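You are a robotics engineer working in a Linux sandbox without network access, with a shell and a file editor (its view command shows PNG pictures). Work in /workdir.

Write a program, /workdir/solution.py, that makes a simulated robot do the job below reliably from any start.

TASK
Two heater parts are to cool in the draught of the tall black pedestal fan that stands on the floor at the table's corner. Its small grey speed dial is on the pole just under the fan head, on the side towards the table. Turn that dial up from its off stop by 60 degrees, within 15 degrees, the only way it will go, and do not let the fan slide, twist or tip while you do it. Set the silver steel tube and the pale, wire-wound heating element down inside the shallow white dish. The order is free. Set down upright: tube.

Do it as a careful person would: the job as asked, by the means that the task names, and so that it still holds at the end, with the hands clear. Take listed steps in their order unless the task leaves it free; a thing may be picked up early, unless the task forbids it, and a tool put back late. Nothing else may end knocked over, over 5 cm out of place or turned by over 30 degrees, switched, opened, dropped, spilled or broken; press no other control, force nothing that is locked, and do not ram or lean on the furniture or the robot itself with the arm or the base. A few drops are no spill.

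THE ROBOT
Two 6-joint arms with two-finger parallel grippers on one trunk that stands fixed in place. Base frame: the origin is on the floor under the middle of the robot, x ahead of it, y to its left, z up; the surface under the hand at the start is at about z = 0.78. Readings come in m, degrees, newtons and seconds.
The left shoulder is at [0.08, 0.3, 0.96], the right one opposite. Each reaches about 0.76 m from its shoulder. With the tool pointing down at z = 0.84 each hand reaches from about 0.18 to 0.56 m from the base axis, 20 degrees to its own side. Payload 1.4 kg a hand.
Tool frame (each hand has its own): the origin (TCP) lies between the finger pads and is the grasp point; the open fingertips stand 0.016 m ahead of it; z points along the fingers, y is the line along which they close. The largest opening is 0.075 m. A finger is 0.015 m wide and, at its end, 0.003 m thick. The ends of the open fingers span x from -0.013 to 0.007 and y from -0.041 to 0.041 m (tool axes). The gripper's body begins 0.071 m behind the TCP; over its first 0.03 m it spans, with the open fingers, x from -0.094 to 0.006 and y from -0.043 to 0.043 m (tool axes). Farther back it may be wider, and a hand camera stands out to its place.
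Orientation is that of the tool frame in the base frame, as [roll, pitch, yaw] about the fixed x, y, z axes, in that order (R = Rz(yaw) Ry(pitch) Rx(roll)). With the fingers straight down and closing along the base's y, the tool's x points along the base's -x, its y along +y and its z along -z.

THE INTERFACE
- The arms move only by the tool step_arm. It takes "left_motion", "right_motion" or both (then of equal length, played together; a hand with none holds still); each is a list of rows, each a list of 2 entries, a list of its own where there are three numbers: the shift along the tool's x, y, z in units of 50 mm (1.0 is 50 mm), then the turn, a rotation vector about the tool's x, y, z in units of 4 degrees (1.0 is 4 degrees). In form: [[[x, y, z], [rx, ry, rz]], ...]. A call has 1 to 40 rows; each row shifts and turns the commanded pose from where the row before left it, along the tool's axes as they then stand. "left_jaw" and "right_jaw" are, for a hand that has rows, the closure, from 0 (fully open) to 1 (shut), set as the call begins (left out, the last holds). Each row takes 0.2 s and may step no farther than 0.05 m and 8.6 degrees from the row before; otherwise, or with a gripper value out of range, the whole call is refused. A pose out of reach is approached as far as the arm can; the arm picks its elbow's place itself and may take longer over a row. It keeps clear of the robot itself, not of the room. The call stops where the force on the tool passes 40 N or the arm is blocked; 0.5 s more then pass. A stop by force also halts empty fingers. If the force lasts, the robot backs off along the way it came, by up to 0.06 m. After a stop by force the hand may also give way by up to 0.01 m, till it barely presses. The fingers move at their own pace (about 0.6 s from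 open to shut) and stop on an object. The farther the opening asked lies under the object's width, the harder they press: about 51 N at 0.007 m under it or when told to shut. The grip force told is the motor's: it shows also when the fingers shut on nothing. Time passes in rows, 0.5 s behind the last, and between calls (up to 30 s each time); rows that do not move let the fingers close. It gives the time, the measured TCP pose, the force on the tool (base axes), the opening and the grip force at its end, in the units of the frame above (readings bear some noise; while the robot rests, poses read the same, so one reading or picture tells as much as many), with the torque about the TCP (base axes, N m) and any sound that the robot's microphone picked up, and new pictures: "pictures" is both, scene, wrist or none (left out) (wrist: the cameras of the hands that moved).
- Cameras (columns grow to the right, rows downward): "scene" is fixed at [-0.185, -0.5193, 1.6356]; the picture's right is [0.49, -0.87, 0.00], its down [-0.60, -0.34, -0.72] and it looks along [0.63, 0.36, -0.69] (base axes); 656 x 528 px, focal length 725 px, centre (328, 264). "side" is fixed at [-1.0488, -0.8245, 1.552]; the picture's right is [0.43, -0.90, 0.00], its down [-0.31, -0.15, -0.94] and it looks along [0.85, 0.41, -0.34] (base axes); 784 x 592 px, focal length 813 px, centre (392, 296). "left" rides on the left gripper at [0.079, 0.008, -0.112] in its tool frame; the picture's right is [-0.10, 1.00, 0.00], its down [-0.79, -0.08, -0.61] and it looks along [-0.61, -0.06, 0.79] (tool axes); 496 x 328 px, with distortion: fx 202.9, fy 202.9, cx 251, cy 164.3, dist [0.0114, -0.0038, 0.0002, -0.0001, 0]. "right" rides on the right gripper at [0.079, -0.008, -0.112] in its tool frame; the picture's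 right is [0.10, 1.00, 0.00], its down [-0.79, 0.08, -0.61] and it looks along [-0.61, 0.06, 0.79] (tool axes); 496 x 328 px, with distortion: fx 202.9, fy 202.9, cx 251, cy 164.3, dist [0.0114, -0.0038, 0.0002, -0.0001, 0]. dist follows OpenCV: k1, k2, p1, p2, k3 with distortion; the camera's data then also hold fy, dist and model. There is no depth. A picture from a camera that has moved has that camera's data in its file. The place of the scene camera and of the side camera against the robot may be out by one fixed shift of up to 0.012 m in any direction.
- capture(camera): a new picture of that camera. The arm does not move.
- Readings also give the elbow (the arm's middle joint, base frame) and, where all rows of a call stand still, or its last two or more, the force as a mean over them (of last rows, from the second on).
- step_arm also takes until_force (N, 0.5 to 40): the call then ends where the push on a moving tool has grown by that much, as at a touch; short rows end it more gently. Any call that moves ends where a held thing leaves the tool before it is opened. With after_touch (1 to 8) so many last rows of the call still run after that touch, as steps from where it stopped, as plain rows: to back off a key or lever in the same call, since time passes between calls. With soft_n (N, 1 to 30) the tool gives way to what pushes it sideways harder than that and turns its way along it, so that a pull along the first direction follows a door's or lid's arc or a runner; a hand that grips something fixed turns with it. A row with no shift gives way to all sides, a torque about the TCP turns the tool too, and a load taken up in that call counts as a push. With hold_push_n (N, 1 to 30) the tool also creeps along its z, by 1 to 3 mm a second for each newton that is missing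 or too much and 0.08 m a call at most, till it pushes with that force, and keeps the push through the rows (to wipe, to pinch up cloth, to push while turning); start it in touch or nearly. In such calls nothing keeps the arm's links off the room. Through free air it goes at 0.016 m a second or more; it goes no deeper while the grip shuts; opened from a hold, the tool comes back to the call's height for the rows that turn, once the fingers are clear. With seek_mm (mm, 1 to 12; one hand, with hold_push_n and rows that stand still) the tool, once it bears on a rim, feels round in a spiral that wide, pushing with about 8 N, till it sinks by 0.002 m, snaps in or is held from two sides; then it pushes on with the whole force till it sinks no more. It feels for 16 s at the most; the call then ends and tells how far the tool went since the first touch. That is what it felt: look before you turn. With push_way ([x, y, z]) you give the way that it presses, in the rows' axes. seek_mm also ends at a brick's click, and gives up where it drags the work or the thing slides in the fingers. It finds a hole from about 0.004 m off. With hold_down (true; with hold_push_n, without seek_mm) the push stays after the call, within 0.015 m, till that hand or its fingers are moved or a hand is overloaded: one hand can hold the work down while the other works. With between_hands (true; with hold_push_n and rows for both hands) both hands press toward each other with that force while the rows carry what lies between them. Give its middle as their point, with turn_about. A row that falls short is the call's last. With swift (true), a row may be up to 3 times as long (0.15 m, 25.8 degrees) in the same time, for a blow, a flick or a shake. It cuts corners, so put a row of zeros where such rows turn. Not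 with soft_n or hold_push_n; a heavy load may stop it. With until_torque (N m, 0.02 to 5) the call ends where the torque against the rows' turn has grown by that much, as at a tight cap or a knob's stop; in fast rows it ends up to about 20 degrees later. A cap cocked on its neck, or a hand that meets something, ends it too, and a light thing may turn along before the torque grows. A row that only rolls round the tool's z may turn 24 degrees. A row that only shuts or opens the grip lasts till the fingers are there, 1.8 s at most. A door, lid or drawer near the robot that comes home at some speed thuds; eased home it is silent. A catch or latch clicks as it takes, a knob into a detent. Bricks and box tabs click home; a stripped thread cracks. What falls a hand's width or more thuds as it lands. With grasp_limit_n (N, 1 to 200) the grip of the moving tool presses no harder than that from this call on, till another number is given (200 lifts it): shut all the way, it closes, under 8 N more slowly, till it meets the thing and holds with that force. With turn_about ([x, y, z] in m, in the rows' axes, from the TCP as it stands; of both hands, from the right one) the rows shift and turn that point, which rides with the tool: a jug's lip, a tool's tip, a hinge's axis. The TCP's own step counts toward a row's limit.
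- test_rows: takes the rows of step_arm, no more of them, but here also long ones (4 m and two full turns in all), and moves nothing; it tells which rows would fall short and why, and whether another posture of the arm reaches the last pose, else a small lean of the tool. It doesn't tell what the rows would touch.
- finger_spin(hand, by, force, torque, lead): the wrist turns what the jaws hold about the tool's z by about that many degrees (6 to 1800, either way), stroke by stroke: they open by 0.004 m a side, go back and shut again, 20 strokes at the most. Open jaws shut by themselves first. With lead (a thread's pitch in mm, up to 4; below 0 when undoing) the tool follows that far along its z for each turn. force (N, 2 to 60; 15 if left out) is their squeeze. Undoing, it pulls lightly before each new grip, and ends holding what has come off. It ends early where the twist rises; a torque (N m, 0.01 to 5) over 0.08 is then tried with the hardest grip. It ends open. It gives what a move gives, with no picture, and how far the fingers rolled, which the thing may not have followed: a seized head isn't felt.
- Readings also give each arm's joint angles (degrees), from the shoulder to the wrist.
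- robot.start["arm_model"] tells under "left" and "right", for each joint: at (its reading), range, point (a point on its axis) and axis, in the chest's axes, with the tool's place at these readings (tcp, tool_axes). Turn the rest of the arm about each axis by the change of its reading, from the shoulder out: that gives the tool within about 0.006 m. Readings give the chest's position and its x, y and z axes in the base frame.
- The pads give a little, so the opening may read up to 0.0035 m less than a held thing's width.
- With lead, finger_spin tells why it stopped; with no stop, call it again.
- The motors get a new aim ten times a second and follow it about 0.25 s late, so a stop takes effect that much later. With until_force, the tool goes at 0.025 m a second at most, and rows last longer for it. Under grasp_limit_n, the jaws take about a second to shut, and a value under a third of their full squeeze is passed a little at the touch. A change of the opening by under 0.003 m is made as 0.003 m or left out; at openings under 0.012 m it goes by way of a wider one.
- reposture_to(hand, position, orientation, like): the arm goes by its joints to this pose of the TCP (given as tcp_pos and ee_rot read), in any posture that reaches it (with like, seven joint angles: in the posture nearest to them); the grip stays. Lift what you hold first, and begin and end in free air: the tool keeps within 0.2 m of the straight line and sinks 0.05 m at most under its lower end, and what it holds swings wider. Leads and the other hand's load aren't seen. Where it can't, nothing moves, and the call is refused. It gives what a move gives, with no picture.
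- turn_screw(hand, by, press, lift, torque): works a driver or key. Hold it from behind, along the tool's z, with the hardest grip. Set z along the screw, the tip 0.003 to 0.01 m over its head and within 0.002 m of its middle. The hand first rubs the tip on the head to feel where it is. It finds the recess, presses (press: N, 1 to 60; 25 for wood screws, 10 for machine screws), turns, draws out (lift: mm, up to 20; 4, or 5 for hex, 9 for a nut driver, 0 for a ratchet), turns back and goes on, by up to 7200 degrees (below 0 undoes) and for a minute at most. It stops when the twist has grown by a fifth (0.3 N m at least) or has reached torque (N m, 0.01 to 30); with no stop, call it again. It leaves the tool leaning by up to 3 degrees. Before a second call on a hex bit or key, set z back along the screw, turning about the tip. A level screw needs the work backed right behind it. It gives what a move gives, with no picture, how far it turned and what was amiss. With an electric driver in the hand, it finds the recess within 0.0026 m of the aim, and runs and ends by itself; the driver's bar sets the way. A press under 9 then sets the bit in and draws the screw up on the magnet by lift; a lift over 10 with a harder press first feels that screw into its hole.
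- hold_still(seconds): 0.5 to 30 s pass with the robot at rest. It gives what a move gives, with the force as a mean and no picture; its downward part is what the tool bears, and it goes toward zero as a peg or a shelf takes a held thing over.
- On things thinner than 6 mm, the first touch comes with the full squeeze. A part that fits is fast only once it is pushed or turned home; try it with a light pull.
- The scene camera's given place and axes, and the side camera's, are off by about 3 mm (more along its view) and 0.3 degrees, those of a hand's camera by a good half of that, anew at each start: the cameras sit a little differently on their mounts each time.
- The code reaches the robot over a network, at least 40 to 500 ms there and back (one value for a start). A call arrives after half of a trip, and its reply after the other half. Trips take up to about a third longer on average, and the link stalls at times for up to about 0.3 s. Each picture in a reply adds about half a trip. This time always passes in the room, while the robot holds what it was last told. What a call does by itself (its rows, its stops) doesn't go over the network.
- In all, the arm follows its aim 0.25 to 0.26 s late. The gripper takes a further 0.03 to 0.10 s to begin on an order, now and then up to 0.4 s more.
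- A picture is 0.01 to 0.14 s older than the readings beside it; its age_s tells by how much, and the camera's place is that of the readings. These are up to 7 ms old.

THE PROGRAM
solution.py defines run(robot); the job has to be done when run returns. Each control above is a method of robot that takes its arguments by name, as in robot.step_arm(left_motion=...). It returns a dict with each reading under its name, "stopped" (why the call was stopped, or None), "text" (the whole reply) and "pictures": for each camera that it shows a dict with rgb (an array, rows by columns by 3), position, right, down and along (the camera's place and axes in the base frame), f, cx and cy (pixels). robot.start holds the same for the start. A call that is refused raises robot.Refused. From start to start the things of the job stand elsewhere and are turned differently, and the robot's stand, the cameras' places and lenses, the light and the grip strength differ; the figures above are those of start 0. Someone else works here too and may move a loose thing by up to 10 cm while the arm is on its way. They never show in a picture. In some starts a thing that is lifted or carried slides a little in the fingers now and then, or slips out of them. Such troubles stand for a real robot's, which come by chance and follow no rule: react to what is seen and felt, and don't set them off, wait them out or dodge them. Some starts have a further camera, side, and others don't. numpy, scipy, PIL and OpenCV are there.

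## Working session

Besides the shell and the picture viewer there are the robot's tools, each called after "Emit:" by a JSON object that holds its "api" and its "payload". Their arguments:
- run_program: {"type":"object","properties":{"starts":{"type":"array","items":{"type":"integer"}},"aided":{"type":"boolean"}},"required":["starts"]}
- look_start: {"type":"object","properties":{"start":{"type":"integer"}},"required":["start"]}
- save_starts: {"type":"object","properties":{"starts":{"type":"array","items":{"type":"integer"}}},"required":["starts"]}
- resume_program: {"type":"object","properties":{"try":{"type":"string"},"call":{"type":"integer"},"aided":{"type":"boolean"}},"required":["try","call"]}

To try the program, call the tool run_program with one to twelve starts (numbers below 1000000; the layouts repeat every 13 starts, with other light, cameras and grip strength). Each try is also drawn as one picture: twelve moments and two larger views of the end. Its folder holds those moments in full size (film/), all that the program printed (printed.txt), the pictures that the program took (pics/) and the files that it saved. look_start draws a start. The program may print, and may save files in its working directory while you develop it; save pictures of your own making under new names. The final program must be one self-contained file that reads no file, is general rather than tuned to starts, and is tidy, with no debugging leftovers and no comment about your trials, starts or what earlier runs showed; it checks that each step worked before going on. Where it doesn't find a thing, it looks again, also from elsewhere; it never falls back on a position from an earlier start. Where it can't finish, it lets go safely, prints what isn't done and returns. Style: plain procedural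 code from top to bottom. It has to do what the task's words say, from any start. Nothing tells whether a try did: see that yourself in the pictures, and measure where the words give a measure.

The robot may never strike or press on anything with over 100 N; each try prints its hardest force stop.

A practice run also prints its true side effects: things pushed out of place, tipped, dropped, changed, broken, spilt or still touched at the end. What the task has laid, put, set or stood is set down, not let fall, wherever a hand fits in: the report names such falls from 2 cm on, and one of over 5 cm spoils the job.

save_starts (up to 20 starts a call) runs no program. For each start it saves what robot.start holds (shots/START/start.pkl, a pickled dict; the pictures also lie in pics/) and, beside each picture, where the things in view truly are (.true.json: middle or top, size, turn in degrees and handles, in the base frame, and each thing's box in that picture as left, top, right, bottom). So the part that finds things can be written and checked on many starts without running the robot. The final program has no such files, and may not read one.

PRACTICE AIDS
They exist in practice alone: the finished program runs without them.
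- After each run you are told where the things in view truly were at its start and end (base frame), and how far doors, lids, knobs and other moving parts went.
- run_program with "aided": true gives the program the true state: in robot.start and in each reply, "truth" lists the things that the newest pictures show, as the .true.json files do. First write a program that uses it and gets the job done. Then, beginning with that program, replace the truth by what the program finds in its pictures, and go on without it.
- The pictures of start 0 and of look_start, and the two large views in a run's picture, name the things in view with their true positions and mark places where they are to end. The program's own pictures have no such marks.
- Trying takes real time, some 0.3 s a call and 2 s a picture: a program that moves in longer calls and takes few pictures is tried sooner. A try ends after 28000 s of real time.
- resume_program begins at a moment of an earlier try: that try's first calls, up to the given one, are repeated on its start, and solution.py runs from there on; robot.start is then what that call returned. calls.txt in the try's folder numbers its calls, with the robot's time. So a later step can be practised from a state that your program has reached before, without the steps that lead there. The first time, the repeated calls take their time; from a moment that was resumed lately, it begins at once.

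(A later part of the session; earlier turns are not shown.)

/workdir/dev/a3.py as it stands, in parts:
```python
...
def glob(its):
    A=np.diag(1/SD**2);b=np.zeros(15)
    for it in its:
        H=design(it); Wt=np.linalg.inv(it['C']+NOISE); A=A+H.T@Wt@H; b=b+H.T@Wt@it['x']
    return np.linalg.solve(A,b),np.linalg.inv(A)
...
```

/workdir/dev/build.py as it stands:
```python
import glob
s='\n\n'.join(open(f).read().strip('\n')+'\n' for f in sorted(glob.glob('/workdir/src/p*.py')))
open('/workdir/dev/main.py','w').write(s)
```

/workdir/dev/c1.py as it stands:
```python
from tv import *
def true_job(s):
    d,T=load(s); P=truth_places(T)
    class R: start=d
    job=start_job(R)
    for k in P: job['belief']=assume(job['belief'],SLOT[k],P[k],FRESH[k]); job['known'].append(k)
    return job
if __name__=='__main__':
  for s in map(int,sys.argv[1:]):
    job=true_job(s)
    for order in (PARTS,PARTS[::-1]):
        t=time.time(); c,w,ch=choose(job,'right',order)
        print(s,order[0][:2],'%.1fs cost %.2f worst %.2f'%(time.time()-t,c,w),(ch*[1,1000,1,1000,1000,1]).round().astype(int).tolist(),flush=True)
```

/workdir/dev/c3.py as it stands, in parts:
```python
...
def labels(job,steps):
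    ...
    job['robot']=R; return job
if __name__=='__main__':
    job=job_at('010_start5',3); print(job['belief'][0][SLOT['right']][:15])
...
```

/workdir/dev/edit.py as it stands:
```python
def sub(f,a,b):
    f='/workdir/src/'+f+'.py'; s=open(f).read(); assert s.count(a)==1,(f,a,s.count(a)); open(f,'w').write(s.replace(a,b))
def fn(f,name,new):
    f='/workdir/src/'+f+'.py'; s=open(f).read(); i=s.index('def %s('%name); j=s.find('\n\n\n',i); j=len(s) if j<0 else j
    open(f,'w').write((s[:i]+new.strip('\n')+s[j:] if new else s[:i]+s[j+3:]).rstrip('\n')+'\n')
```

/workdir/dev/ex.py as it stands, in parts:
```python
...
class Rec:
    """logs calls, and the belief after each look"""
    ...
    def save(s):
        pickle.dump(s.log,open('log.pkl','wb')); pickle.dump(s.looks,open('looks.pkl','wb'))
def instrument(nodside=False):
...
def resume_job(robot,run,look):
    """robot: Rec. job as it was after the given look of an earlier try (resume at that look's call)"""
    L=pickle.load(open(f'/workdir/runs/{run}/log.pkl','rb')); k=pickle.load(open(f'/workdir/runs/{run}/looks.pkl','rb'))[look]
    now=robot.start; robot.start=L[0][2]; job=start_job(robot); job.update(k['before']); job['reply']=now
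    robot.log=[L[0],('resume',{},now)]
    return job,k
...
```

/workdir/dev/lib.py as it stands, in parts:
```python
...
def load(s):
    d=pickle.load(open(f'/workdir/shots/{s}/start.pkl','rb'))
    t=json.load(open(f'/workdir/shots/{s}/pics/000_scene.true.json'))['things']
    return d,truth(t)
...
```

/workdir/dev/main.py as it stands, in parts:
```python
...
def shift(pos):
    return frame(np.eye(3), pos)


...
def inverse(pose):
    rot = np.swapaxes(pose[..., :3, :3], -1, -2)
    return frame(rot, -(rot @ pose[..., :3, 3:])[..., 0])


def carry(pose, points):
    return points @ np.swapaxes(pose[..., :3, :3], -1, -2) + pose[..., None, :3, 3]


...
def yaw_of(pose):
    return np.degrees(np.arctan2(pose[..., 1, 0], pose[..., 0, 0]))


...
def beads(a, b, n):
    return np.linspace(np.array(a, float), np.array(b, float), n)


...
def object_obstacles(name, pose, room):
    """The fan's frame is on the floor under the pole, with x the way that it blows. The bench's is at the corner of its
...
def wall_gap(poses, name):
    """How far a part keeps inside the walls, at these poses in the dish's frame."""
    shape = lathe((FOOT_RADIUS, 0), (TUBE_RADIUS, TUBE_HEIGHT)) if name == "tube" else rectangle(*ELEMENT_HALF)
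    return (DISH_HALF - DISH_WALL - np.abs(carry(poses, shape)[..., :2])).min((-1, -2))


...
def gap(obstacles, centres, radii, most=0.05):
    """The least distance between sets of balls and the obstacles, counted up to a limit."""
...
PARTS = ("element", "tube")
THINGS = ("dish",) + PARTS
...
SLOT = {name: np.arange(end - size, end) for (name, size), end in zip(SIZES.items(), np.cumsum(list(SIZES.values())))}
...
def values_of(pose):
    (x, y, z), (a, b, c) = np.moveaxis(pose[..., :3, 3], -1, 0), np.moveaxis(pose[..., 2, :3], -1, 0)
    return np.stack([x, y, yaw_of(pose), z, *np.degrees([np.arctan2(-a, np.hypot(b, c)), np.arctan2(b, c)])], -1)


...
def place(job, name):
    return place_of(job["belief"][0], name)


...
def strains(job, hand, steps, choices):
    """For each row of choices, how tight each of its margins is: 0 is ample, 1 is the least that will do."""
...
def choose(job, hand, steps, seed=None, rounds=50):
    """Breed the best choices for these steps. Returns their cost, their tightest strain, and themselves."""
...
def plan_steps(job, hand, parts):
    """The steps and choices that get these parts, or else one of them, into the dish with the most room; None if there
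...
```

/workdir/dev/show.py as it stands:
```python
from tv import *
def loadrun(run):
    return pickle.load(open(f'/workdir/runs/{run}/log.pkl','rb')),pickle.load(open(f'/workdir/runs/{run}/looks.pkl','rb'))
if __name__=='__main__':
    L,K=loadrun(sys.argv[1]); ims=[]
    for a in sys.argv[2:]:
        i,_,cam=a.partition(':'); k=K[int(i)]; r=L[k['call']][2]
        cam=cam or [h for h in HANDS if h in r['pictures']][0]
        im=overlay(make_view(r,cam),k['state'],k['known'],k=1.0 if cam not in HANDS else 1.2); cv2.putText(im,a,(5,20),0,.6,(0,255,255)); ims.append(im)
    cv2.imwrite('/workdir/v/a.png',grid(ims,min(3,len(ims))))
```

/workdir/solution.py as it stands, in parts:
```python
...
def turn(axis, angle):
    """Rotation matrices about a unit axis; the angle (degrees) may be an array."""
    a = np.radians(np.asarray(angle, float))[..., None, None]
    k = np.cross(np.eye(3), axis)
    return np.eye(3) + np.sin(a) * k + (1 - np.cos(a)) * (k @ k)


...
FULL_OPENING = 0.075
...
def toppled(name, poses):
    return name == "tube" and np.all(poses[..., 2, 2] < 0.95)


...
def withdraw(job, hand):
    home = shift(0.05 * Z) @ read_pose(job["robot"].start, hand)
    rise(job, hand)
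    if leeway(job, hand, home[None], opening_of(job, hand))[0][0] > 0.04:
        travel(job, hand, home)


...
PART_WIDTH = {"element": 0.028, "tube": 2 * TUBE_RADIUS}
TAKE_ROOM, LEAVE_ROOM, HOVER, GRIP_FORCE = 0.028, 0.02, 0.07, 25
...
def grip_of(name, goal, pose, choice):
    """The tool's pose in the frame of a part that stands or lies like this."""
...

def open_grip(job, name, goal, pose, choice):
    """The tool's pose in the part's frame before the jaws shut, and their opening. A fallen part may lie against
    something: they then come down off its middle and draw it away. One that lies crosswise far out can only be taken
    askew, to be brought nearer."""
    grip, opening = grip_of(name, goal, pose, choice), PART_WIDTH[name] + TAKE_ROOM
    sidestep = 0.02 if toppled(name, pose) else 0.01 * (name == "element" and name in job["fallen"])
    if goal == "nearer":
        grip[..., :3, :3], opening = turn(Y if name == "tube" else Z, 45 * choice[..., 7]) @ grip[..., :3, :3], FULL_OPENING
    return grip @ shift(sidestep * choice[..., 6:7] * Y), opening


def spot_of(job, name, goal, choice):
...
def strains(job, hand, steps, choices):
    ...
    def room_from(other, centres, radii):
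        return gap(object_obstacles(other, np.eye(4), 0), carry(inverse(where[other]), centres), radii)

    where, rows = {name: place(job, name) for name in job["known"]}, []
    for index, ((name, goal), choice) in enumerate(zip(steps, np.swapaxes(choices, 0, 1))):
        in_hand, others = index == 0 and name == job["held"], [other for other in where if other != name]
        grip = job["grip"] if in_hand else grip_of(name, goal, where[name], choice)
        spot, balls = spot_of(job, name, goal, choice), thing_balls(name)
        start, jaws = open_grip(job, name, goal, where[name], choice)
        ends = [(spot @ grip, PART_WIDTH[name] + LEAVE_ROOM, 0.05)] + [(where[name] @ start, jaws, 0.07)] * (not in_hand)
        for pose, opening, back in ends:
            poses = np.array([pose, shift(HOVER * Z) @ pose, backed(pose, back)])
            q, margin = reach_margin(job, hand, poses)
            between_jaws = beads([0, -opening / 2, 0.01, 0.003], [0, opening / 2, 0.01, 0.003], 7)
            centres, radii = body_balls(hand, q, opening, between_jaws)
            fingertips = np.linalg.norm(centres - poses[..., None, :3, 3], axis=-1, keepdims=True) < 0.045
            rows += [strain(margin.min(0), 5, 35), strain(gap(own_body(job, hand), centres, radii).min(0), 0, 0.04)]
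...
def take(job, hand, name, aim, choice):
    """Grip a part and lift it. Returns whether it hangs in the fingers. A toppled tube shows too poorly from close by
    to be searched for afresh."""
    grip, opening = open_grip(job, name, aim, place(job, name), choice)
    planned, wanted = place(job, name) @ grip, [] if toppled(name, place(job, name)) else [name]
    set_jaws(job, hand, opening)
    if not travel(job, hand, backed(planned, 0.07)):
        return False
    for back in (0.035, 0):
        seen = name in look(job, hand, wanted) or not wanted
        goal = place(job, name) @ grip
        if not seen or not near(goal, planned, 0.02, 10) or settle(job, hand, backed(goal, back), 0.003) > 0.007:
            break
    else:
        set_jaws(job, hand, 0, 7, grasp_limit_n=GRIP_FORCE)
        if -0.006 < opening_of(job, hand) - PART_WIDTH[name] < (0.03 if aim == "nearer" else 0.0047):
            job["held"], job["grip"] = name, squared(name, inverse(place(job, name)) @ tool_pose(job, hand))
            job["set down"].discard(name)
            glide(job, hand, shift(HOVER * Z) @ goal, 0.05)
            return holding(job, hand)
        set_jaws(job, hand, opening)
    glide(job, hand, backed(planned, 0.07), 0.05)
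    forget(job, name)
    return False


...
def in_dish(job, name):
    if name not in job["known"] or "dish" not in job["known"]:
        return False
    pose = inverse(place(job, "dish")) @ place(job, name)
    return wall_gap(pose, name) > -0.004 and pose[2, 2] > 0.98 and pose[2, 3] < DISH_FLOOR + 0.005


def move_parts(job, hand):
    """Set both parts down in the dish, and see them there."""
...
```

```bash
cd /workdir; ls runs/044_start83 runs/039_start83; cd dev; cat > m3.py <<'E'
from tv import *
import glob
n=0
for f in sorted(glob.glob('/workdir/runs/0*_start*/looks.pkl')):
    run=f.split('/')[-2]
    if run[:3] not in ('011','012','013','014','016','017','021','025','026','027','029','044'): continue
    try: K=pickle.load(open(f,'rb'))
    except Exception as e: continue
    if not K or len(K[0]['state'])<30: continue
    n+=1; last={}; taken=set(); out=[]
    for k in K:
        if k['held']: taken.add(k['held'])
        for name in THINGS:
            if name in k['known'] and name not in taken and name in k['seen']:
                try: p=k['state'][SLOT[name]][:2]
                except Exception: continue
                if name in last and np.linalg.norm(p-last[name])>0.025: out.append((name,k['call'],last[name].round(2).tolist(),((p-last[name])*100).round().tolist()))
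                last[name]=p
    if out: print(run,int(run.split('start')[1])%13,out)
print(n)
E
python m3.py
```

```text
runs/039_start83:
calls.txt
film
film.png
pics
printed.txt
solution.py

runs/044_start83:
calls.txt
debug.txt
film
film.png
log.pkl
looks.pkl
pics
printed.txt
solution.py
011_start10 10 [('element', 6, [0.35, -0.25], [-2.0, -9.0])]
011_start11 11 [('dish', 26, [0.66, -0.44], [-3.0, 1.0])]
011_start13 0 [('element', 10, [0.33, -0.29], [4.0, -5.0])]
011_start14 1 [('element', 6, [0.32, -0.42], [6.0, -0.0])]
011_start20 7 [('element', 24, [0.57, -0.29], [5.0, 7.0]), ('element', 27, [0.61, -0.22], [21.0, -20.0])]
011_start3 3 [('element', 12, [0.31, -0.29], [2.0, -9.0]), ('tube', 45, [0.41, -0.37], [-1.0, -18.0])]
011_start5 5 [('element', 9, [0.6, -0.25], [2.0, 5.0])]
016_start6 6 [('element', 4, [0.19, -0.63], [-5.0, -3.0])]
016_start9 9 [('element', 10, [0.43, -0.34], [-5.0, -2.0])]
017_start21 8 [('element', 7, [0.36, -0.25], [3.0, -7.0])]
017_start24 11 [('element', 12, [0.44, -0.47], [-0.0, -10.0])]
017_start30 4 [('element', 7, [0.61, -0.34], [-5.0, -2.0])]
021_start35 9 [('element', 5, [0.44, -0.34], [-6.0, -5.0])]
021_start41 2 [('element', 11, [0.35, -0.35], [-9.0, -1.0])]
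044_start83 5 [('element', 10, [0.6, -0.25], [-1.0, -6.0])]
85
```

```bash
cd /workdir/dev; cat > m4.py <<'E'
from c1 import *
cases=[(10,[0.35,-0.25],[-2,-9]),(0,[0,0],[4,-5]),(1,[0,0],[6,0]),(3,0,[2,-9]),(5,0,[2,5]),(6,0,[-5,-3]),(9,0,[-5,-2]),(8,0,[3,-7]),(11,0,[0,-10]),(4,0,[-5,-2]),(9,0,[-6,-5]),(2,0,[-9,-1]),(5,0,[-1,-6])]
for s,_,d in cases:
    job=true_job(s); st=job['belief'][0]; P=shift(np.r_[d,0]/100)@place(job,'element')
    pts=carry(P,beads([-.05,-.0155,.015],[.05,-.0155,.015],9)); pts=np.vstack([pts,carry(P,beads([-.05,.0155,.015],[.05,.0155,.015],9))])
    inb=carry(inverse(place(job,'bench')),pts)
    print(s,d,[ (k,round(float(gap(object_obstacles(k,place(job,k),0)[k=='bench':],pts,0,.3)),3)) for k in ('dish','tube','bench')],'edge',inb[:,0].min().round(3),(-inb[:,1].max()).round(3))
print()
for s in range(13):
    job=true_job(s); st=job['belief'][0]; P=place(job,'element')
    pts=carry(P,beads([-.05,-.0155,.015],[.05,-.0155,.015],9)); pts=np.vstack([pts,carry(P,beads([-.05,.0155,.015],[.05,.0155,.015],9))])
    inb=carry(inverse(place(job,'bench')),pts)
    print(s,[ (k,round(float(gap(object_obstacles(k,place(job,k),0)[k=='bench':],pts,0,.3)),3)) for k in ('dish','tube','bench')],'edge',inb[:,0].min().round(3),(-inb[:,1].max()).round(3))
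E
python m4.py
```

```text
10 [-2, -9] [('dish', 0.107), ('tube', 0.15), ('bench', 0.13)] edge 0.056 0.082
0 [4, -5] [('dish', 0.034), ('tube', 0.01), ('bench', 0.221)] edge 0.068 0.06
1 [6, 0] [('dish', 0.229), ('tube', 0.091), ('bench', 0.229)] edge 0.127 0.043
3 [2, -9] [('dish', 0.074), ('tube', 0.006), ('bench', 0.115)] edge 0.031 0.135
5 [2, 5] [('dish', 0.016), ('tube', 0.124), ('bench', 0.144)] edge 0.167 0.097
6 [-5, -3] [('dish', 0.143), ('tube', 0.065), ('bench', 0.16)] edge 0.126 0.055
9 [-5, -2] [('dish', 0.113), ('tube', 0.086), ('bench', 0.241)] edge 0.084 0.021
8 [3, -7] [('dish', 0.078), ('tube', 0.079), ('bench', 0.187)] edge 0.036 0.092
11 [0, -10] [('dish', 0.087), ('tube', 0.092), ('bench', 0.035)] edge 0.135 0.217
4 [-5, -2] [('dish', 0.012), ('tube', 0.111), ('bench', 0.294)] edge 0.261 0.025
9 [-6, -5] [('dish', 0.106), ('tube', 0.063), ('bench', 0.211)] edge 0.074 0.051
2 [-9, -1] [('dish', 0.214), ('tube', 0.131), ('bench', 0.165)] edge 0.018 0.057
5 [-1, -6] [('dish', 0.04), ('tube', 0.072), ('bench', 0.04)] edge 0.137 0.207

0 [('dish', 0.087), ('tube', 0.039), ('bench', 0.272)] edge 0.028 0.01
1 [('dish', 0.287), ('tube', 0.104), ('bench', 0.229)] edge 0.067 0.043
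2 [('dish', 0.126), ('tube', 0.045), ('bench', 0.184)] edge 0.108 0.047
3 [('dish', 0.106), ('tube', 0.082), ('bench', 0.207)] edge 0.011 0.045
4 [('dish', 0.034), ('tube', 0.158), ('bench', 0.3)] edge 0.311 0.005
5 [('dish', 0.022), ('tube', 0.083), ('bench', 0.09)] edge 0.147 0.147
6 [('dish', 0.128), ('tube', 0.052), ('bench', 0.219)] edge 0.141 -0.002
7 [('dish', 0.09), ('tube', 0.064), ('bench', 0.202)] edge 0.179 0.027
8 [('dish', 0.132), ('tube', 0.152), ('bench', 0.259)] edge 0.006 0.022
9 [('dish', 0.079), ('tube', 0.094), ('bench', 0.262)] edge 0.134 0.001
10 [('dish', 0.11), ('tube', 0.135), ('bench', 0.22)] edge 0.076 -0.008
11 [('dish', 0.074), ('tube', 0.053), ('bench', 0.123)] edge 0.135 0.117
12 [('dish', 0.102), ('tube', 0.023), ('bench', 0.261)] edge 0.11 0.001
```

```bash
cd /workdir/dev; cat > m5.py <<'E'
from c1 import *
from c3 import labels
main.debug=lambda *a,**k: None
OUT=np.vstack([beads([-.05,-.0155,.015],[.05,-.0155,.015],15),beads([-.05,.0155,.015],[.05,.0155,.015],15),[[-.05,0,.015],[.05,0,.015]]])
def case(s,n):
    rng=np.random.default_rng([s,n,77])
    job=true_job(s); st=job['belief'][0]; P0=place(job,'element')
    while True:
        a=rng.uniform(0,2*np.pi); d=rng.uniform(.05,.1)*np.array([np.cos(a),np.sin(a),0]); P=shift(d)@P0
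        pts=carry(P,OUT); inb=carry(inverse(place(job,'bench')),pts)
        rooms=[float(gap(object_obstacles(k,place(job,k),0)[k=='bench':],pts,0,.3)) for k in ('dish','tube','bench')]
        if min(rooms)>0.004 and inb[:,0].min()>0.005 and inb[:,1].max()<-0.005 and inb[:,1].min()>-.35 and wall_gap(inverse(place(job,'dish'))@P,'element')<0: break
    st[SLOT['element']]=values_of(P); st[SLOT['right']][:6]=rng.normal(size=6)*[.5,.2,.4,1.3,3,2]
    return job,P,d,rooms
def report(s,n):
    job,P,d,rooms=case(s,n); t=time.time(); r=plan_steps(job,'right',list(PARTS))
    ok=r is not None and sum(g=='dish' for _,g in r[0])==2
    got=[x[:2]+'>'+y[:2] for x,y in r[0]] if r else None
    if not ok:
        steps=[('element','nearer'),('element','dish'),('tube','dish')]; r=steps,choose(job,'right',steps)[2]
    S=strains(job,'right',r[0],r[1][None])[0]; out=' '.join('%s %.2f'%(l,v) for l,v in zip(labels(job,r[0]),S) if v>.85)
    print(s,n,'ok' if ok else 'NO',P[:2,3],(d[:2]*100).round(),'r %.2f'%np.linalg.norm(P[:2,3]-[.06,-.3]),'room',np.round(rooms,3),'%.0fs'%(time.time()-t),got,out,flush=True)
if __name__=='__main__':
 for n in map(int,sys.argv[1:]):
  for s in range(13): report(s,n)
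E
export OMP_NUM_THREADS=1 OPENBLAS_NUM_THREADS=1
(python m5.py 0 2 4 6 8 10 12 14 > m5a.txt &  python m5.py 1 3 5 7 9 11 13 15 > m5b.txt; wait); cat m5a.txt m5b.txt | wc -l; cat m5a.txt m5b.txt | grep -E "NO|[0-9]\.[0-9][0-9]$|>ne" | sort -n | cut -c1-230
```

```text
Still running in the background as job /tmp/bash_jobs.1000/a60c3de3ea5c (pid 14262).
```

```bash
cd /workdir/dev; cat m5a.txt m5b.txt | wc -l; cat m5a.txt m5b.txt | grep -E "NO|[0-9]\.[0-9][0-9]$|>ne" | sort -n | cut -c1-230
```

```text
178
1 12 ok [ 0.369 -0.435] [ 5. -1.] r 0.34 room [0.236 0.082 0.218] 44s ['el>di', 'tu>di'] 0el.take.reach 0.99
1 14 ok [ 0.293 -0.474] [-3. -5.] r 0.29 room [0.3   0.08  0.182] 40s ['el>di', 'tu>di'] 0el.take.reach 0.97
1 4 ok [ 0.4   -0.407] [8. 2.] r 0.36 room [0.212 0.105 0.248] 41s ['el>ne', 'el>di', 'tu>di'] 
1 5 ok [ 0.372 -0.44 ] [ 5. -2.] r 0.34 room [0.232 0.076 0.213] 38s ['el>di', 'tu>di'] 0el.take.reach 0.94
1 8 ok [ 0.396 -0.414] [8. 1.] r 0.35 room [0.215 0.099 0.241] 37s ['el>ne', 'el>di', 'tu>di'] 
2 11 ok [ 0.307 -0.417] [-5. -6.] r 0.27 room [0.164 0.094 0.112] 40s ['el>di', 'tu>di'] 0el.take.reach 0.89
2 2 ok [ 0.314 -0.424] [-4. -7.] r 0.28 room [0.157 0.091 0.105] 37s ['el>di', 'tu>di'] 0el.take.reach 0.89
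4 1 NO [ 0.663 -0.364] [ 5. -2.] r 0.61 room [0.01  0.181 0.3  ] 59s ['tu>di'] 0el.take.dish 1.23
4 10 ok [ 0.666 -0.359] [ 5. -2.] r 0.61 room [0.015 0.186 0.3  ] 40s ['el>di', 'tu>di'] 0el.take.dish 0.99
4 11 ok [ 0.681 -0.358] [ 7. -2.] r 0.62 room [0.017 0.199 0.3  ] 37s ['el>di', 'tu>di'] 0el.take.dish 0.92
4 13 NO [ 0.677 -0.368] [ 6. -3.] r 0.62 room [0.007 0.191 0.3  ] 57s ['tu>di'] 0el.take.dish 1.16
4 6 ok [ 0.686 -0.362] [ 7. -2.] r 0.63 room [0.013 0.202 0.3  ] 40s ['el>di', 'tu>di'] 0el.take.dish 1.05
4 9 NO [ 0.656 -0.368] [ 4. -3.] r 0.60 room [0.006 0.173 0.3  ] 55s ['tu>di'] 0el.take.dish 1.16
5 1 ok [ 0.594 -0.311] [-0. -6.] r 0.53 room [0.032 0.08  0.046] 42s ['el>ne', 'el>di', 'tu>di'] 
5 10 ok [ 0.651 -0.319] [ 6. -7.] r 0.59 room [0.009 0.137 0.088] 37s ['el>ne', 'tu>di', 'el>di'] 
5 12 ok [ 0.567 -0.33 ] [-3. -8.] r 0.51 room [0.065 0.063 0.014] 40s ['el>ne', 'tu>di', 'el>di'] 
5 3 ok [ 0.59  -0.306] [-0. -5.] r 0.53 room [0.032 0.075 0.047] 37s ['el>ne', 'tu>di', 'el>di'] 
5 9 ok [ 0.557 -0.337] [-4. -9.] r 0.50 room [0.077 0.059 0.004] 40s ['el>ne', 'el>di', 'tu>di'] 1el.put.bench 0.86
7 0 ok [ 0.607 -0.372] [ 4. -8.] r 0.55 room [0.014 0.078 0.152] 41s ['el>ne', 'el>di', 'tu>di'] 
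7 11 ok [ 0.654 -0.322] [ 9. -3.] r 0.59 room [0.005 0.127 0.22 ] 39s ['el>ne', 'el>di', 'tu>di'] 
7 12 ok [ 0.614 -0.364] [ 5. -8.] r 0.56 room [0.011 0.084 0.162] 41s ['el>ne', 'el>di', 'tu>di'] 
7 3 ok [ 0.611 -0.344] [ 5. -5.] r 0.55 room [0.023 0.08  0.176] 38s ['el>di', 'tu>di'] 0el.take.dish 0.99
7 8 ok [ 0.656 -0.311] [ 9. -2.] r 0.60 room [0.014 0.131 0.23 ] 39s ['el>ne', 'el>di', 'tu>di'] 
```

```bash
cd /workdir/dev; sleep 200; cat m5a.txt m5b.txt | wc -l; cat m5a.txt m5b.txt | grep NO | cut -c1-200; cat > m6.py <<'E'
from m5 import *
for s,n in [(4,1),(4,13),(4,9),(4,6),(4,10),(7,3),(7,11)]:
    job,P,d,rooms=case(s,n); rel=inverse(place(job,'dish'))@P
    print(s,n,'element in dish frame',rel[:2,3],round(yaw_of(rel)),'yaw',round(yaw_of(P)))
    for fallen in (set(),{'element'}):
        job['fallen']=fallen
        for g in ('bench','nearer'):
            steps=[('element',g)]; c,w,ch=choose(job,'right',steps); S=strains(job,'right',steps,ch[None])[0]
            print('   ',bool(fallen),g,'%.2f'%w,(ch[0,[0,1,6,7]]*[70,30,10,45]).round().astype(int).tolist(),' '.join('%s %.2f'%(l,v) for l,v in zip(labels(job,steps),S) if v>.6),flush=True)
E
OMP_NUM_THREADS=1 python m6.py
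```

```text
207
4 1 NO [ 0.663 -0.364] [ 5. -2.] r 0.61 room [0.01  0.181 0.3  ] 59s ['tu>di'] 0el.take.dish 1.23
4 9 NO [ 0.656 -0.368] [ 4. -3.] r 0.60 room [0.006 0.173 0.3  ] 55s ['tu>di'] 0el.take.dish 1.16
4 13 NO [ 0.677 -0.368] [ 6. -3.] r 0.62 room [0.007 0.191 0.3  ] 57s ['tu>di'] 0el.take.dish 1.16
4 1 element in dish frame [-0.128 -0.014] 82 yaw -10
    False bench 1.15 [44, -25, 0, 24] 0el.take.dish 1.15
    False nearer 1.24 [44, 27, 0, 4] 0el.take.dish 1.24 0along 0.64
    True bench 0.85 [44, -19, 8, 15] 0el.take.dish 0.85 0side 0.62
    True nearer 1.15 [39, 9, -5, 5] 0el.take.dish 1.15
4 13 element in dish frame [-0.124  0.   ] 82 yaw -10
    False bench 1.28 [33, -25, 0, 23] 0el.take.dish 1.28
    False nearer 1.15 [44, 17, 0, 4] 0el.take.dish 1.15
    True bench 0.95 [44, -21, 9, 18] 0el.take.dish 0.95 0side 0.69
    True nearer 1.15 [41, 2, -2, 6] 0el.take.dish 1.15
4 9 element in dish frame [-0.124 -0.021] 82 yaw -10
    False bench 1.28 [29, -23, 0, 21] 0el.take.dish 1.28
    False nearer 1.15 [38, 12, 0, 4] 0el.take.dish 1.15
    True bench 0.97 [44, -21, 9, -9] 0el.take.dish 0.97 0side 0.71
    True nearer 1.15 [38, 9, -1, 7] 0el.take.dish 1.15
4 6 element in dish frame [-0.131  0.009] 82 yaw -10
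    False bench 1.03 [44, -22, 0, 39] 0el.take.dish 1.03
    False nearer 1.36 [47, -11, 0, -9] 0el.take.dish 1.36
    True bench 0.76 [44, -17, 7, -44] 0el.take.dish 0.76
    True nearer 1.01 [46, -22, 9, -4] 0el.take.dish 1.01 0side 0.69
4 10 element in dish frame [-0.132 -0.011] 82 yaw -10
    False bench 0.97 [44, -21, 0, 23] 0el.take.dish 0.97
    False nearer 1.20 [33, -28, -1, -28] 0el.take.dish 1.20 0along 0.66
    True bench 0.72 [44, -16, 7, -30] 0el.take.dish 0.72
    True nearer 0.96 [46, -21, 8, -4] 0el.take.dish 0.96 0side 0.67
7 3 element in dish frame [-0.085  0.126] 31 yaw 65
    False bench 0.59 [47, 18, 0, 0] 
    False nearer 0.60 [35, 22, 0, -17] 
    True bench 0.51 [45, 17, 5, 21] 
    True nearer 0.51 [34, 19, 4, -15] 
7 11 element in dish frame [-0.037  0.119] 31 yaw 65
    False bench 1.70 [56, 18, 0, 18] 0el.take.reach 1.70 0el.take.bench 1.14 0el.take.dish 0.82
    False nearer 0.70 [40, 27, 0, -31] 0el.take.dish 0.70 0along 0.63
    True bench 1.43 [54, 14, 10, -32] 0el.take.reach 1.43 0el.take.bench 1.01 0el.take.dish 0.69 0side 0.80
    True nearer 0.66 [43, 25, 4, -23] 0el.take.dish 0.66
```

```bash
cd /workdir/dev; cat solution_res46.py; python - <<'E'
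from edit import *
fn('p5','open_grip','''
def open_grip(job, name, goal, pose, choice):
    """The tool's pose in the part's frame before the jaws shut, and their opening. A lying part may be close to
    something: they then come down off its middle and draw it away. One that lies crosswise far out, or points at an
    obstacle, can only be taken askew, to be brought nearer."""
    grip, opening = grip_of(name, goal, pose, choice), PART_WIDTH[name] + TAKE_ROOM
    sidestep = 0.02 if toppled(name, pose) else 0.01 * (name == "element")
    if goal == "nearer":
        grip[..., :3, :3], opening = turn(Y if name == "tube" else Z, 45 * choice[..., 7]) @ grip[..., :3, :3], FULL_OPENING
    return grip @ shift(sidestep * choice[..., 6:7] * Y), opening
''')
sub('p5','def open_grip(job, name, goal, pose, choice):','def open_grip(name, goal, pose, choice):')
sub('p5','open_grip(job, name, goal, where[name], choice)','open_grip(name, goal, where[name], choice)')
sub('p6','open_grip(job, name, aim, place(job, name), choice)','open_grip(name, aim, place(job, name), choice)')
E
grep -n "open_grip" ../src/*.py; python build.py; cat > solution_res83.py <<'E'
import sys; sys.path.insert(0,'/workdir/dev')
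from ex import *
def run(robot):
    robot=Rec(robot); instrument(); job,k=resume_job(robot,'044_start83',6)
    try:
        job['belief']=(k['state'],job['belief'][1]); job['known']=k['known']
        move_parts(job,'right'); withdraw(job,'right'); print([in_dish(job,n) for n in PARTS])
    except Exception: traceback.print_exc(file=sys.stdout)
    finally: robot.save()
E
cp solution_res83.py ../solution.py
```

```text
import sys; sys.path.insert(0,'/workdir/dev')
from ex import *
def run(robot):
    robot=Rec(robot); instrument(); now=robot.start
    robot.start=start=pickle.load(open('/workdir/shots/46/start.pkl','rb')); robot.log=[('start',{},start)]
    job=start_job(robot)
    try:
        study(job,[make_view(start,n) for n in start['pictures']],OBJECTS)
        for n in PARTS: forget(job,n)
        job['reply']=now; robot.log.append(('resume',{},now)); job['command']={h:read_pose(now,h) for h in HANDS}
        job['belief']=assume(job['belief'],SLOT['tube'],np.r_[tool_pose(job,'right')[:2,3],0,TABLE_Z,0,0],FRESH['tube'])
        job['belief']=assume(job['belief'],SLOT['element'],np.r_[.766,-.4,2,TABLE_Z+.004,0,0],FRESH['element'])
        job['fallen']={'tube'}; job['set down']={'element'}
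        move_parts(job,'right'); print([bool(in_dish(job,n)) for n in PARTS])
    except Exception: traceback.print_exc(file=sys.stdout)
    finally: robot.save()
../src/p5.py:25:def open_grip(name, goal, pose, choice):
../src/p5.py:62:        start, jaws = open_grip(name, goal, where[name], choice)
../src/p6.py:25:    grip, opening = open_grip(name, aim, place(job, name), choice)
```

Emit:
{"api": "resume_program", "payload": {"try": "044_start83", "call": 16, "aided": true}}

```text
start 83: the program ran to its end; ended at 347 s after 79 calls; force stops 0; side effects: none; picture: runs/045_start83/film.png
truly, at the start (base frame, m): second line fan speed dial middle [0.773, 0.31, 0.955], turned to 0.0 degrees (shut 0.0, open 180.0); returned heating element middle [0.595, -0.252, 0.795], turned 42.0 degrees; counting dish top [0.755, -0.187, 0.784], turned -105.0 degrees; sample heater tube middle [0.451, -0.307, 0.827], turned -74.0 degrees; counting dish middle [0.755, -0.187, 0.797], turned -105.0 degrees
truly, at the end (base frame, m): second line fan speed dial middle [0.773, 0.31, 0.955], turned to 0.0 degrees (shut 0.0, open 180.0); returned heating element middle [0.748, -0.221, 0.799], turned -8.0 degrees; counting dish top [0.755, -0.187, 0.784], turned -105.0 degrees; sample heater tube middle [0.748, -0.152, 0.831], turned -8.0 degrees; counting dish middle [0.755, -0.187, 0.797], turned -105.0 degrees; second line fan head middle [0.841, 0.193, 1.17], turned to 0.1 degrees (shut -12.0, open 16.0)
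truly, parts that move: second line fan speed dial turns from 0 (shut) to 180 (open) degrees: 0 at the start, 0 to 0 on the way, 0 at the end; second line fan head turns from -12 (shut) to 16 (open) degrees: 0.1 at the start, 0.1 to 0.1 on the way, 0.1 at the end; second line fan rotor turns from 0 (shut) to 360 (open) degrees: -0 at the start, -0 to -0 on the way, -0 at the end
[np.True_, np.True_]
```

```bash
cd /workdir; cp final_039.py solution.py; grep -v "^tally\|^find" runs/045_start83/debug.txt | cut -c1-170
```

```text
LOOK 0 call 3 t 119.7 seen ['be', 'fa', 'di', 'tu', 'el']  di [1, 0, 0] el [2, 0, 1] tu [2, -1, 0]
plan [('element', 'dish'), ('tube', 'dish')] 18.77 2.58 [[0.75, -0.55, 0.49, -0.41, 0.03, -0.39, -0.1, -0.71], [0.96, 0.41, 0.11, 0.54, 0.47, -0.56, -0.06, -1.0]]
plan [('tube', 'dish'), ('element', 'dish')] 19.16 2.58 [[0.94, 0.44, 0.1, 0.69, 0.57, -0.47, 0.42, 0.11], [0.73, -1.0, -0.45, -0.47, -0.0, -0.42, -0.72, -0.14]]
plan [('element', 'bench'), ('element', 'dish'), ('tube', 'dish')] 8.51 1.63 [[0.26, -1.0, 0.25, -0.99, 1.0, 0.04, -0.72, -0.24], [0.78, -0.83, 0.27, 0.15, 0.0, -0.38, 0.
plan [('element', 'bench'), ('tube', 'dish'), ('element', 'dish')] 7.54 1.53 [[0.43, 0.95, -0.02, -0.93, 0.42, 0.18, -0.89, 1.0], [0.9, -0.64, 0.22, 0.61, 0.63, -0.59, -0
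plan [('tube', 'bench'), ('element', 'dish'), ('tube', 'dish')] 19.13 2.39 [[0.68, -0.11, -0.02, -0.92, 0.89, -0.14, -0.08, 0.97], [0.88, -1.0, -0.01, -0.53, -0.05, -0.51
plan [('tube', 'bench'), ('tube', 'dish'), ('element', 'dish')] 19.76 2.4 [[0.64, -0.45, 0.06, -0.95, 1.0, -0.12, 0.08, 0.8], [0.92, 0.29, -0.15, -0.75, -0.25, -0.3, 0.32
plan [('element', 'nearer'), ('element', 'dish'), ('tube', 'dish')] 3.57 0.85 [[0.4, 1.0, 0.43, -1.0, 1.0, -0.12, 0.06, -0.57], [0.77, -0.93, 0.05, -0.58, -0.1, -0.49, 0.
plan [('element', 'nearer'), ('tube', 'dish'), ('element', 'dish')] 5.08 0.96 [[0.31, 0.35, -0.42, -1.0, 1.0, -0.18, 0.48, -0.56], [0.95, -0.03, 0.19, -0.78, -0.25, -0.66
LOOK 1 call 6 t 157.5 seen ['be', 'fa', 'di', 'el']  di [0, 0, 0] el [-1, -1, 1] tu [2, -1, 0]
take 0.035 True t 157.5 None F [-4.6, 0.2, 0.0] w 0.0749 0.0  off [-6.  -6.5 70.3] 1.1
LOOK 2 call 9 t 162.9 seen ['be', 'fa', 'di', 'el']  di [0, 0, 0] el [-1, -1, 1] tu [2, -1, 0]
take 0 True t 162.9 None F [-6.9, 0.0, -0.1] w 0.0749 0.2  off [-8.9 -3.9 32.9] 0.6
shut t 171.8 None F [-1.8, 0.2, 1.7] w 0.0304 21.3  off [-0.7 -0.5 -2.7] 0.5
lifted t 174.6 None F [-6.2, -0.1, -3.5] w 0.0304 21.7  off [-4.6  2.3 63. ] 1.6
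LOOK 3 call 14 t 175.6 seen ['be', 'fa', 'di', 'tu']  di [1, 0, 0] el [5, 4, 0] tu [2, -1, 0]
spot 0.7171289021365366 [[-0.61, 0.19, 0.91, -0.93, 0.7, -0.16, -0.07, 0.45], [0.74, -0.97, 0.01, -0.55, -0.02, -0.48, 0.56, -0.95], [0.95, 0.37, 0.09, 0.34, 0.2, -0.46, 
put 0 t 175.6 None F [-0.1, 0.2, -2.3] w 0.0304 22.0  off [ 100.8 -105.1   65.4] 45.8
ferry [0.    0.    0.012] 0.07 0.022
LOOK 4 call 16 t 182.2 seen ['be', 'fa', 'di', 'tu']  di [0, 0, 0] el [3, -1, -1] tu [1, 0, 0]
put 1 t 182.2 None F [5.9, 1.0, 0.2] w 0.0304 21.7  off [ 4.9 -0.7 69.7] 0.7
down 45 t 186.0 None F [-3.3, -2.5, 0.4] w 0.0304 21.4  off [ 0.6  1.4 48.5] 0.4
down 39 t 187.6 None F [-0.8, 0.2, 1.8] w 0.0304 21.4  off [-0.4  0.2 38.2] 0.4
down 29 t 189.2 None F [2.8, 0.7, 1.9] w 0.0304 21.8  off [-0.4 -0.8 31.4] 0.3
down 22 t 190.8 None F [-1.0, -0.6, 1.1] w 0.0304 21.1  off [-1.5  0.4 20.2] 0.5
down 11 t 192.4 None F [0.2, -0.1, 1.8] w 0.0304 21.9  off [ 1.   0.4 13.6] 0.2
down 5 t 194.1 None F [0.8, 0.9, 1.5] w 0.0304 21.1  off [2.1 0.1 3.3] 0.3
down -6 t 195.7 None F [3.1, 0.8, 3.2] w 0.0304 21.6  off [ 0.5  0.1 -1.7] 0.3
down -11 t 197.4 None F [0.7, 1.4, 7.8] w 0.0304 21.9  off [ 0.6 -0.4 -2.1] 0.4
LOOK 5 call 26 t 199.4 seen ['be', 'fa', 'di', 'tu']  di [0, 0, 0] el [6, -3, -2] tu [1, 0, 0]
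open t 202.7 None F [2.3, 1.5, 3.4] w 0.0486 0.1 
LOOK 6 call 31 t 214.6 seen ['be', 'fa', 'di', 'el']  di [1, 0, 0] el [2, -1, 1] tu [1, 0, 0]
plan [('element', 'dish'), ('tube', 'dish')] 1.47 0.75 [[0.75, -0.76, 0.09, -0.49, 0.01, -0.46, 0.33, 0.92], [0.96, 0.47, 0.09, 0.47, 0.32, -0.45, -0.34, -0.45]]
plan [('tube', 'dish'), ('element', 'dish')] 1.77 0.78 [[0.95, 0.19, 0.11, 0.69, 0.42, -0.5, -0.43, 0.93], [0.73, -0.94, 0.14, -0.47, 0.0, -0.43, -0.02, -0.24]]
LOOK 7 call 34 t 232.3 seen ['be', 'tu', 'el']  di [1, 1, 0] el [0, 0, 1] tu [1, 0, 1]
take 0.035 True t 232.3 None F [2.8, 1.3, -0.8] w 0.0566 0.0  off [-28.    8.1  63.2] 0.7
LOOK 8 call 36 t 236.5 seen ['be', 'tu', 'el']  di [1, 1, 0] el [1, -1, 1] tu [1, 0, 0]
take 0 True t 236.5 None F [-3.1, -1.3, 1.2] w 0.0566 0.0  off [-14.2   6.9  33.6] 0.3
shut t 243.1 None F [-2.1, -0.7, 0.4] w 0.0304 20.8  off [-0.4  1.2 -0.9] 0.4
lifted t 245.9 None F [-0.3, -0.6, -4.3] w 0.0304 21.1  off [-1.  -1.9 64.9] 1.2
LOOK 9 call 40 t 247.0 seen ['be', 'fa', 'di', 'tu']  di [1, 1, 0] el [1, 0, 0] tu [2, -1, 0]
spot 0.7572621821216229 [[-0.44, -0.33, 0.25, -0.49, 0.0, -0.46, 0.15, 0.66], [0.96, 0.57, 0.09, 0.48, 0.41, -0.42, -0.1, -0.4]]
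put 0 t 247.0 None F [0.4, -0.8, -3.2] w 0.0304 21.4  off [-267.2   60.    61.7] 20.7
ferry [0.    0.    0.012] 0.06 0.039
LOOK 10 call 42 t 254.6 seen ['be', 'fa', 'di']  di [1, 1, 0] el [2, 1, 2] tu [2, -1, 0]
put 1 t 254.6 None F [3.6, 0.1, 1.5] w 0.0304 21.4  off [-2.5  2.1 76.4] 0.6
down 45 t 258.5 None F [-11.7, -1.3, -0.2] w 0.0304 21.1  off [ 0.1 -0.2 35.2] 0.3
down 26 t 260.1 None F [-3.4, -0.1, 0.6] w 0.0304 21.1  off [ 0.4 -0.5 25.5] 0.4
down 17 t 261.7 None F [0.5, 0.3, 0.8] w 0.0304 21.8  off [-0.9  0.3 18. ] 0.3
down 9 t 263.4 None F [-5.2, -1.3, 1.1] w 0.0304 21.3  off [ 1.5  0.2 14.7] 0.6
down 6 t 265.0 None F [-7.7, -1.0, 2.2] w 0.0304 21.8  off [-1.1  0.  -0.3] 0.3
down -9 t 266.6 None F [-2.0, 0.1, 2.4] w 0.0304 21.6  off [ 2.   0.1 -0. ] 0.7
LOOK 11 call 50 t 268.6 seen ['be', 'fa', 'di']  di [1, 1, 0] el [0, 1, 1] tu [2, -1, 0]
open t 273.6 None F [0.5, 0.5, 1.0] w 0.0486 0.0 
LOOK 12 call 55 t 284.2 seen ['be', 'fa', 'di', 'el']  di [1, 0, 0] el [1, 1, 1] tu [2, -1, 0]
plan [('tube', 'dish')] 0.08 0.3 [[0.92, 0.3, 0.07, 0.42, 0.47, -0.43, 0.01, 0.02]]
LOOK 13 call 58 t 296.6 seen ['di', 'tu']  di [1, 0, 0] el [1, 0, 1] tu [0, 0, 0]
take 0.035 True t 296.6 None F [1.1, -0.1, 0.0] w 0.0635 0.1  off [-20.8  29.6  59.3] 0.3
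LOOK 14 call 60 t 300.5 seen ['di', 'tu']  di [1, 0, 0] el [1, 0, 1] tu [0, 0, 0]
take 0 True t 300.5 None F [-0.6, 1.1, 0.8] w 0.0635 0.2  off [-8.7 15.8 33. ] 1.1
shut t 306.8 None F [-1.0, 0.6, 1.2] w 0.038 23.1  off [-2.6 -0.7 -3.5] 0.5
lifted t 309.6 None F [-0.1, -0.6, -2.7] w 0.038 23.0  off [-0.5 -0.8 69.4] 1.0
LOOK 15 call 64 t 310.6 seen ['be', 'fa', 'di', 'el']  di [1, 1, 0] el [1, 1, 1] tu [0, 1, 0]
spot 0.2942414702328092 [[0.97, -0.02, -0.08, 0.43, 0.45, -0.42, 0.03, 0.34]]
put 0 t 310.6 None F [0.2, -0.1, -2.4] w 0.038 22.6  off [-290.  -155.6   68. ] 65.3
ferry [0.    0.    0.012] 0.07 0.042
LOOK 16 call 66 t 318.1 seen ['be', 'fa', 'di', 'el']  di [1, 1, 0] el [1, 1, 1] tu [0, -1, 2]
put 1 t 318.1 None F [-0.7, -0.3, 0.6] w 0.038 22.8  off [-3.6  0.6 62.4] 1.2
down 45 t 321.2 None F [-1.2, 0.0, 2.2] w 0.038 22.3  off [ 1.5  1.1 46. ] 0.4
down 37 t 322.8 None F [-2.9, -0.8, 1.4] w 0.038 22.8  off [ 0.8 -0.2 35.6] 0.1
down 27 t 324.4 None F [-7.2, -1.0, 1.0] w 0.038 22.6  off [-0.3 -1.1 26.5] 0.1
down 18 t 326.0 None F [2.9, 1.3, 1.0] w 0.038 22.4  off [-0.   1.4 18.1] 0.2
down 9 t 327.6 None F [-0.9, -0.3, 2.3] w 0.038 22.3  off [-0.2 -0.8  8.8] 0.2
down 0 t 329.3 None F [-2.5, -1.0, 1.3] w 0.038 22.5  off [-0.8  0.7 -0.7] 0.3
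down -10 t 330.9 None F [-0.6, -0.4, 2.7] w 0.038 22.9  off [ 3.5 -0.2 -0.7] 1.5
LOOK 17 call 75 t 332.9 seen ['be', 'fa', 'di', 'el']  di [1, 1, 0] el [1, 1, 1] tu [-1, 1, 0]
open t 336.2 None F [-3.9, -0.9, 1.8] w 0.0562 0.1 
LOOK 18 call 80 t 346.6 seen ['be', 'fa', 'di', 'tu', 'el']  di [1, 0, 0] el [1, 1, 1] tu [1, 0, 1]
```

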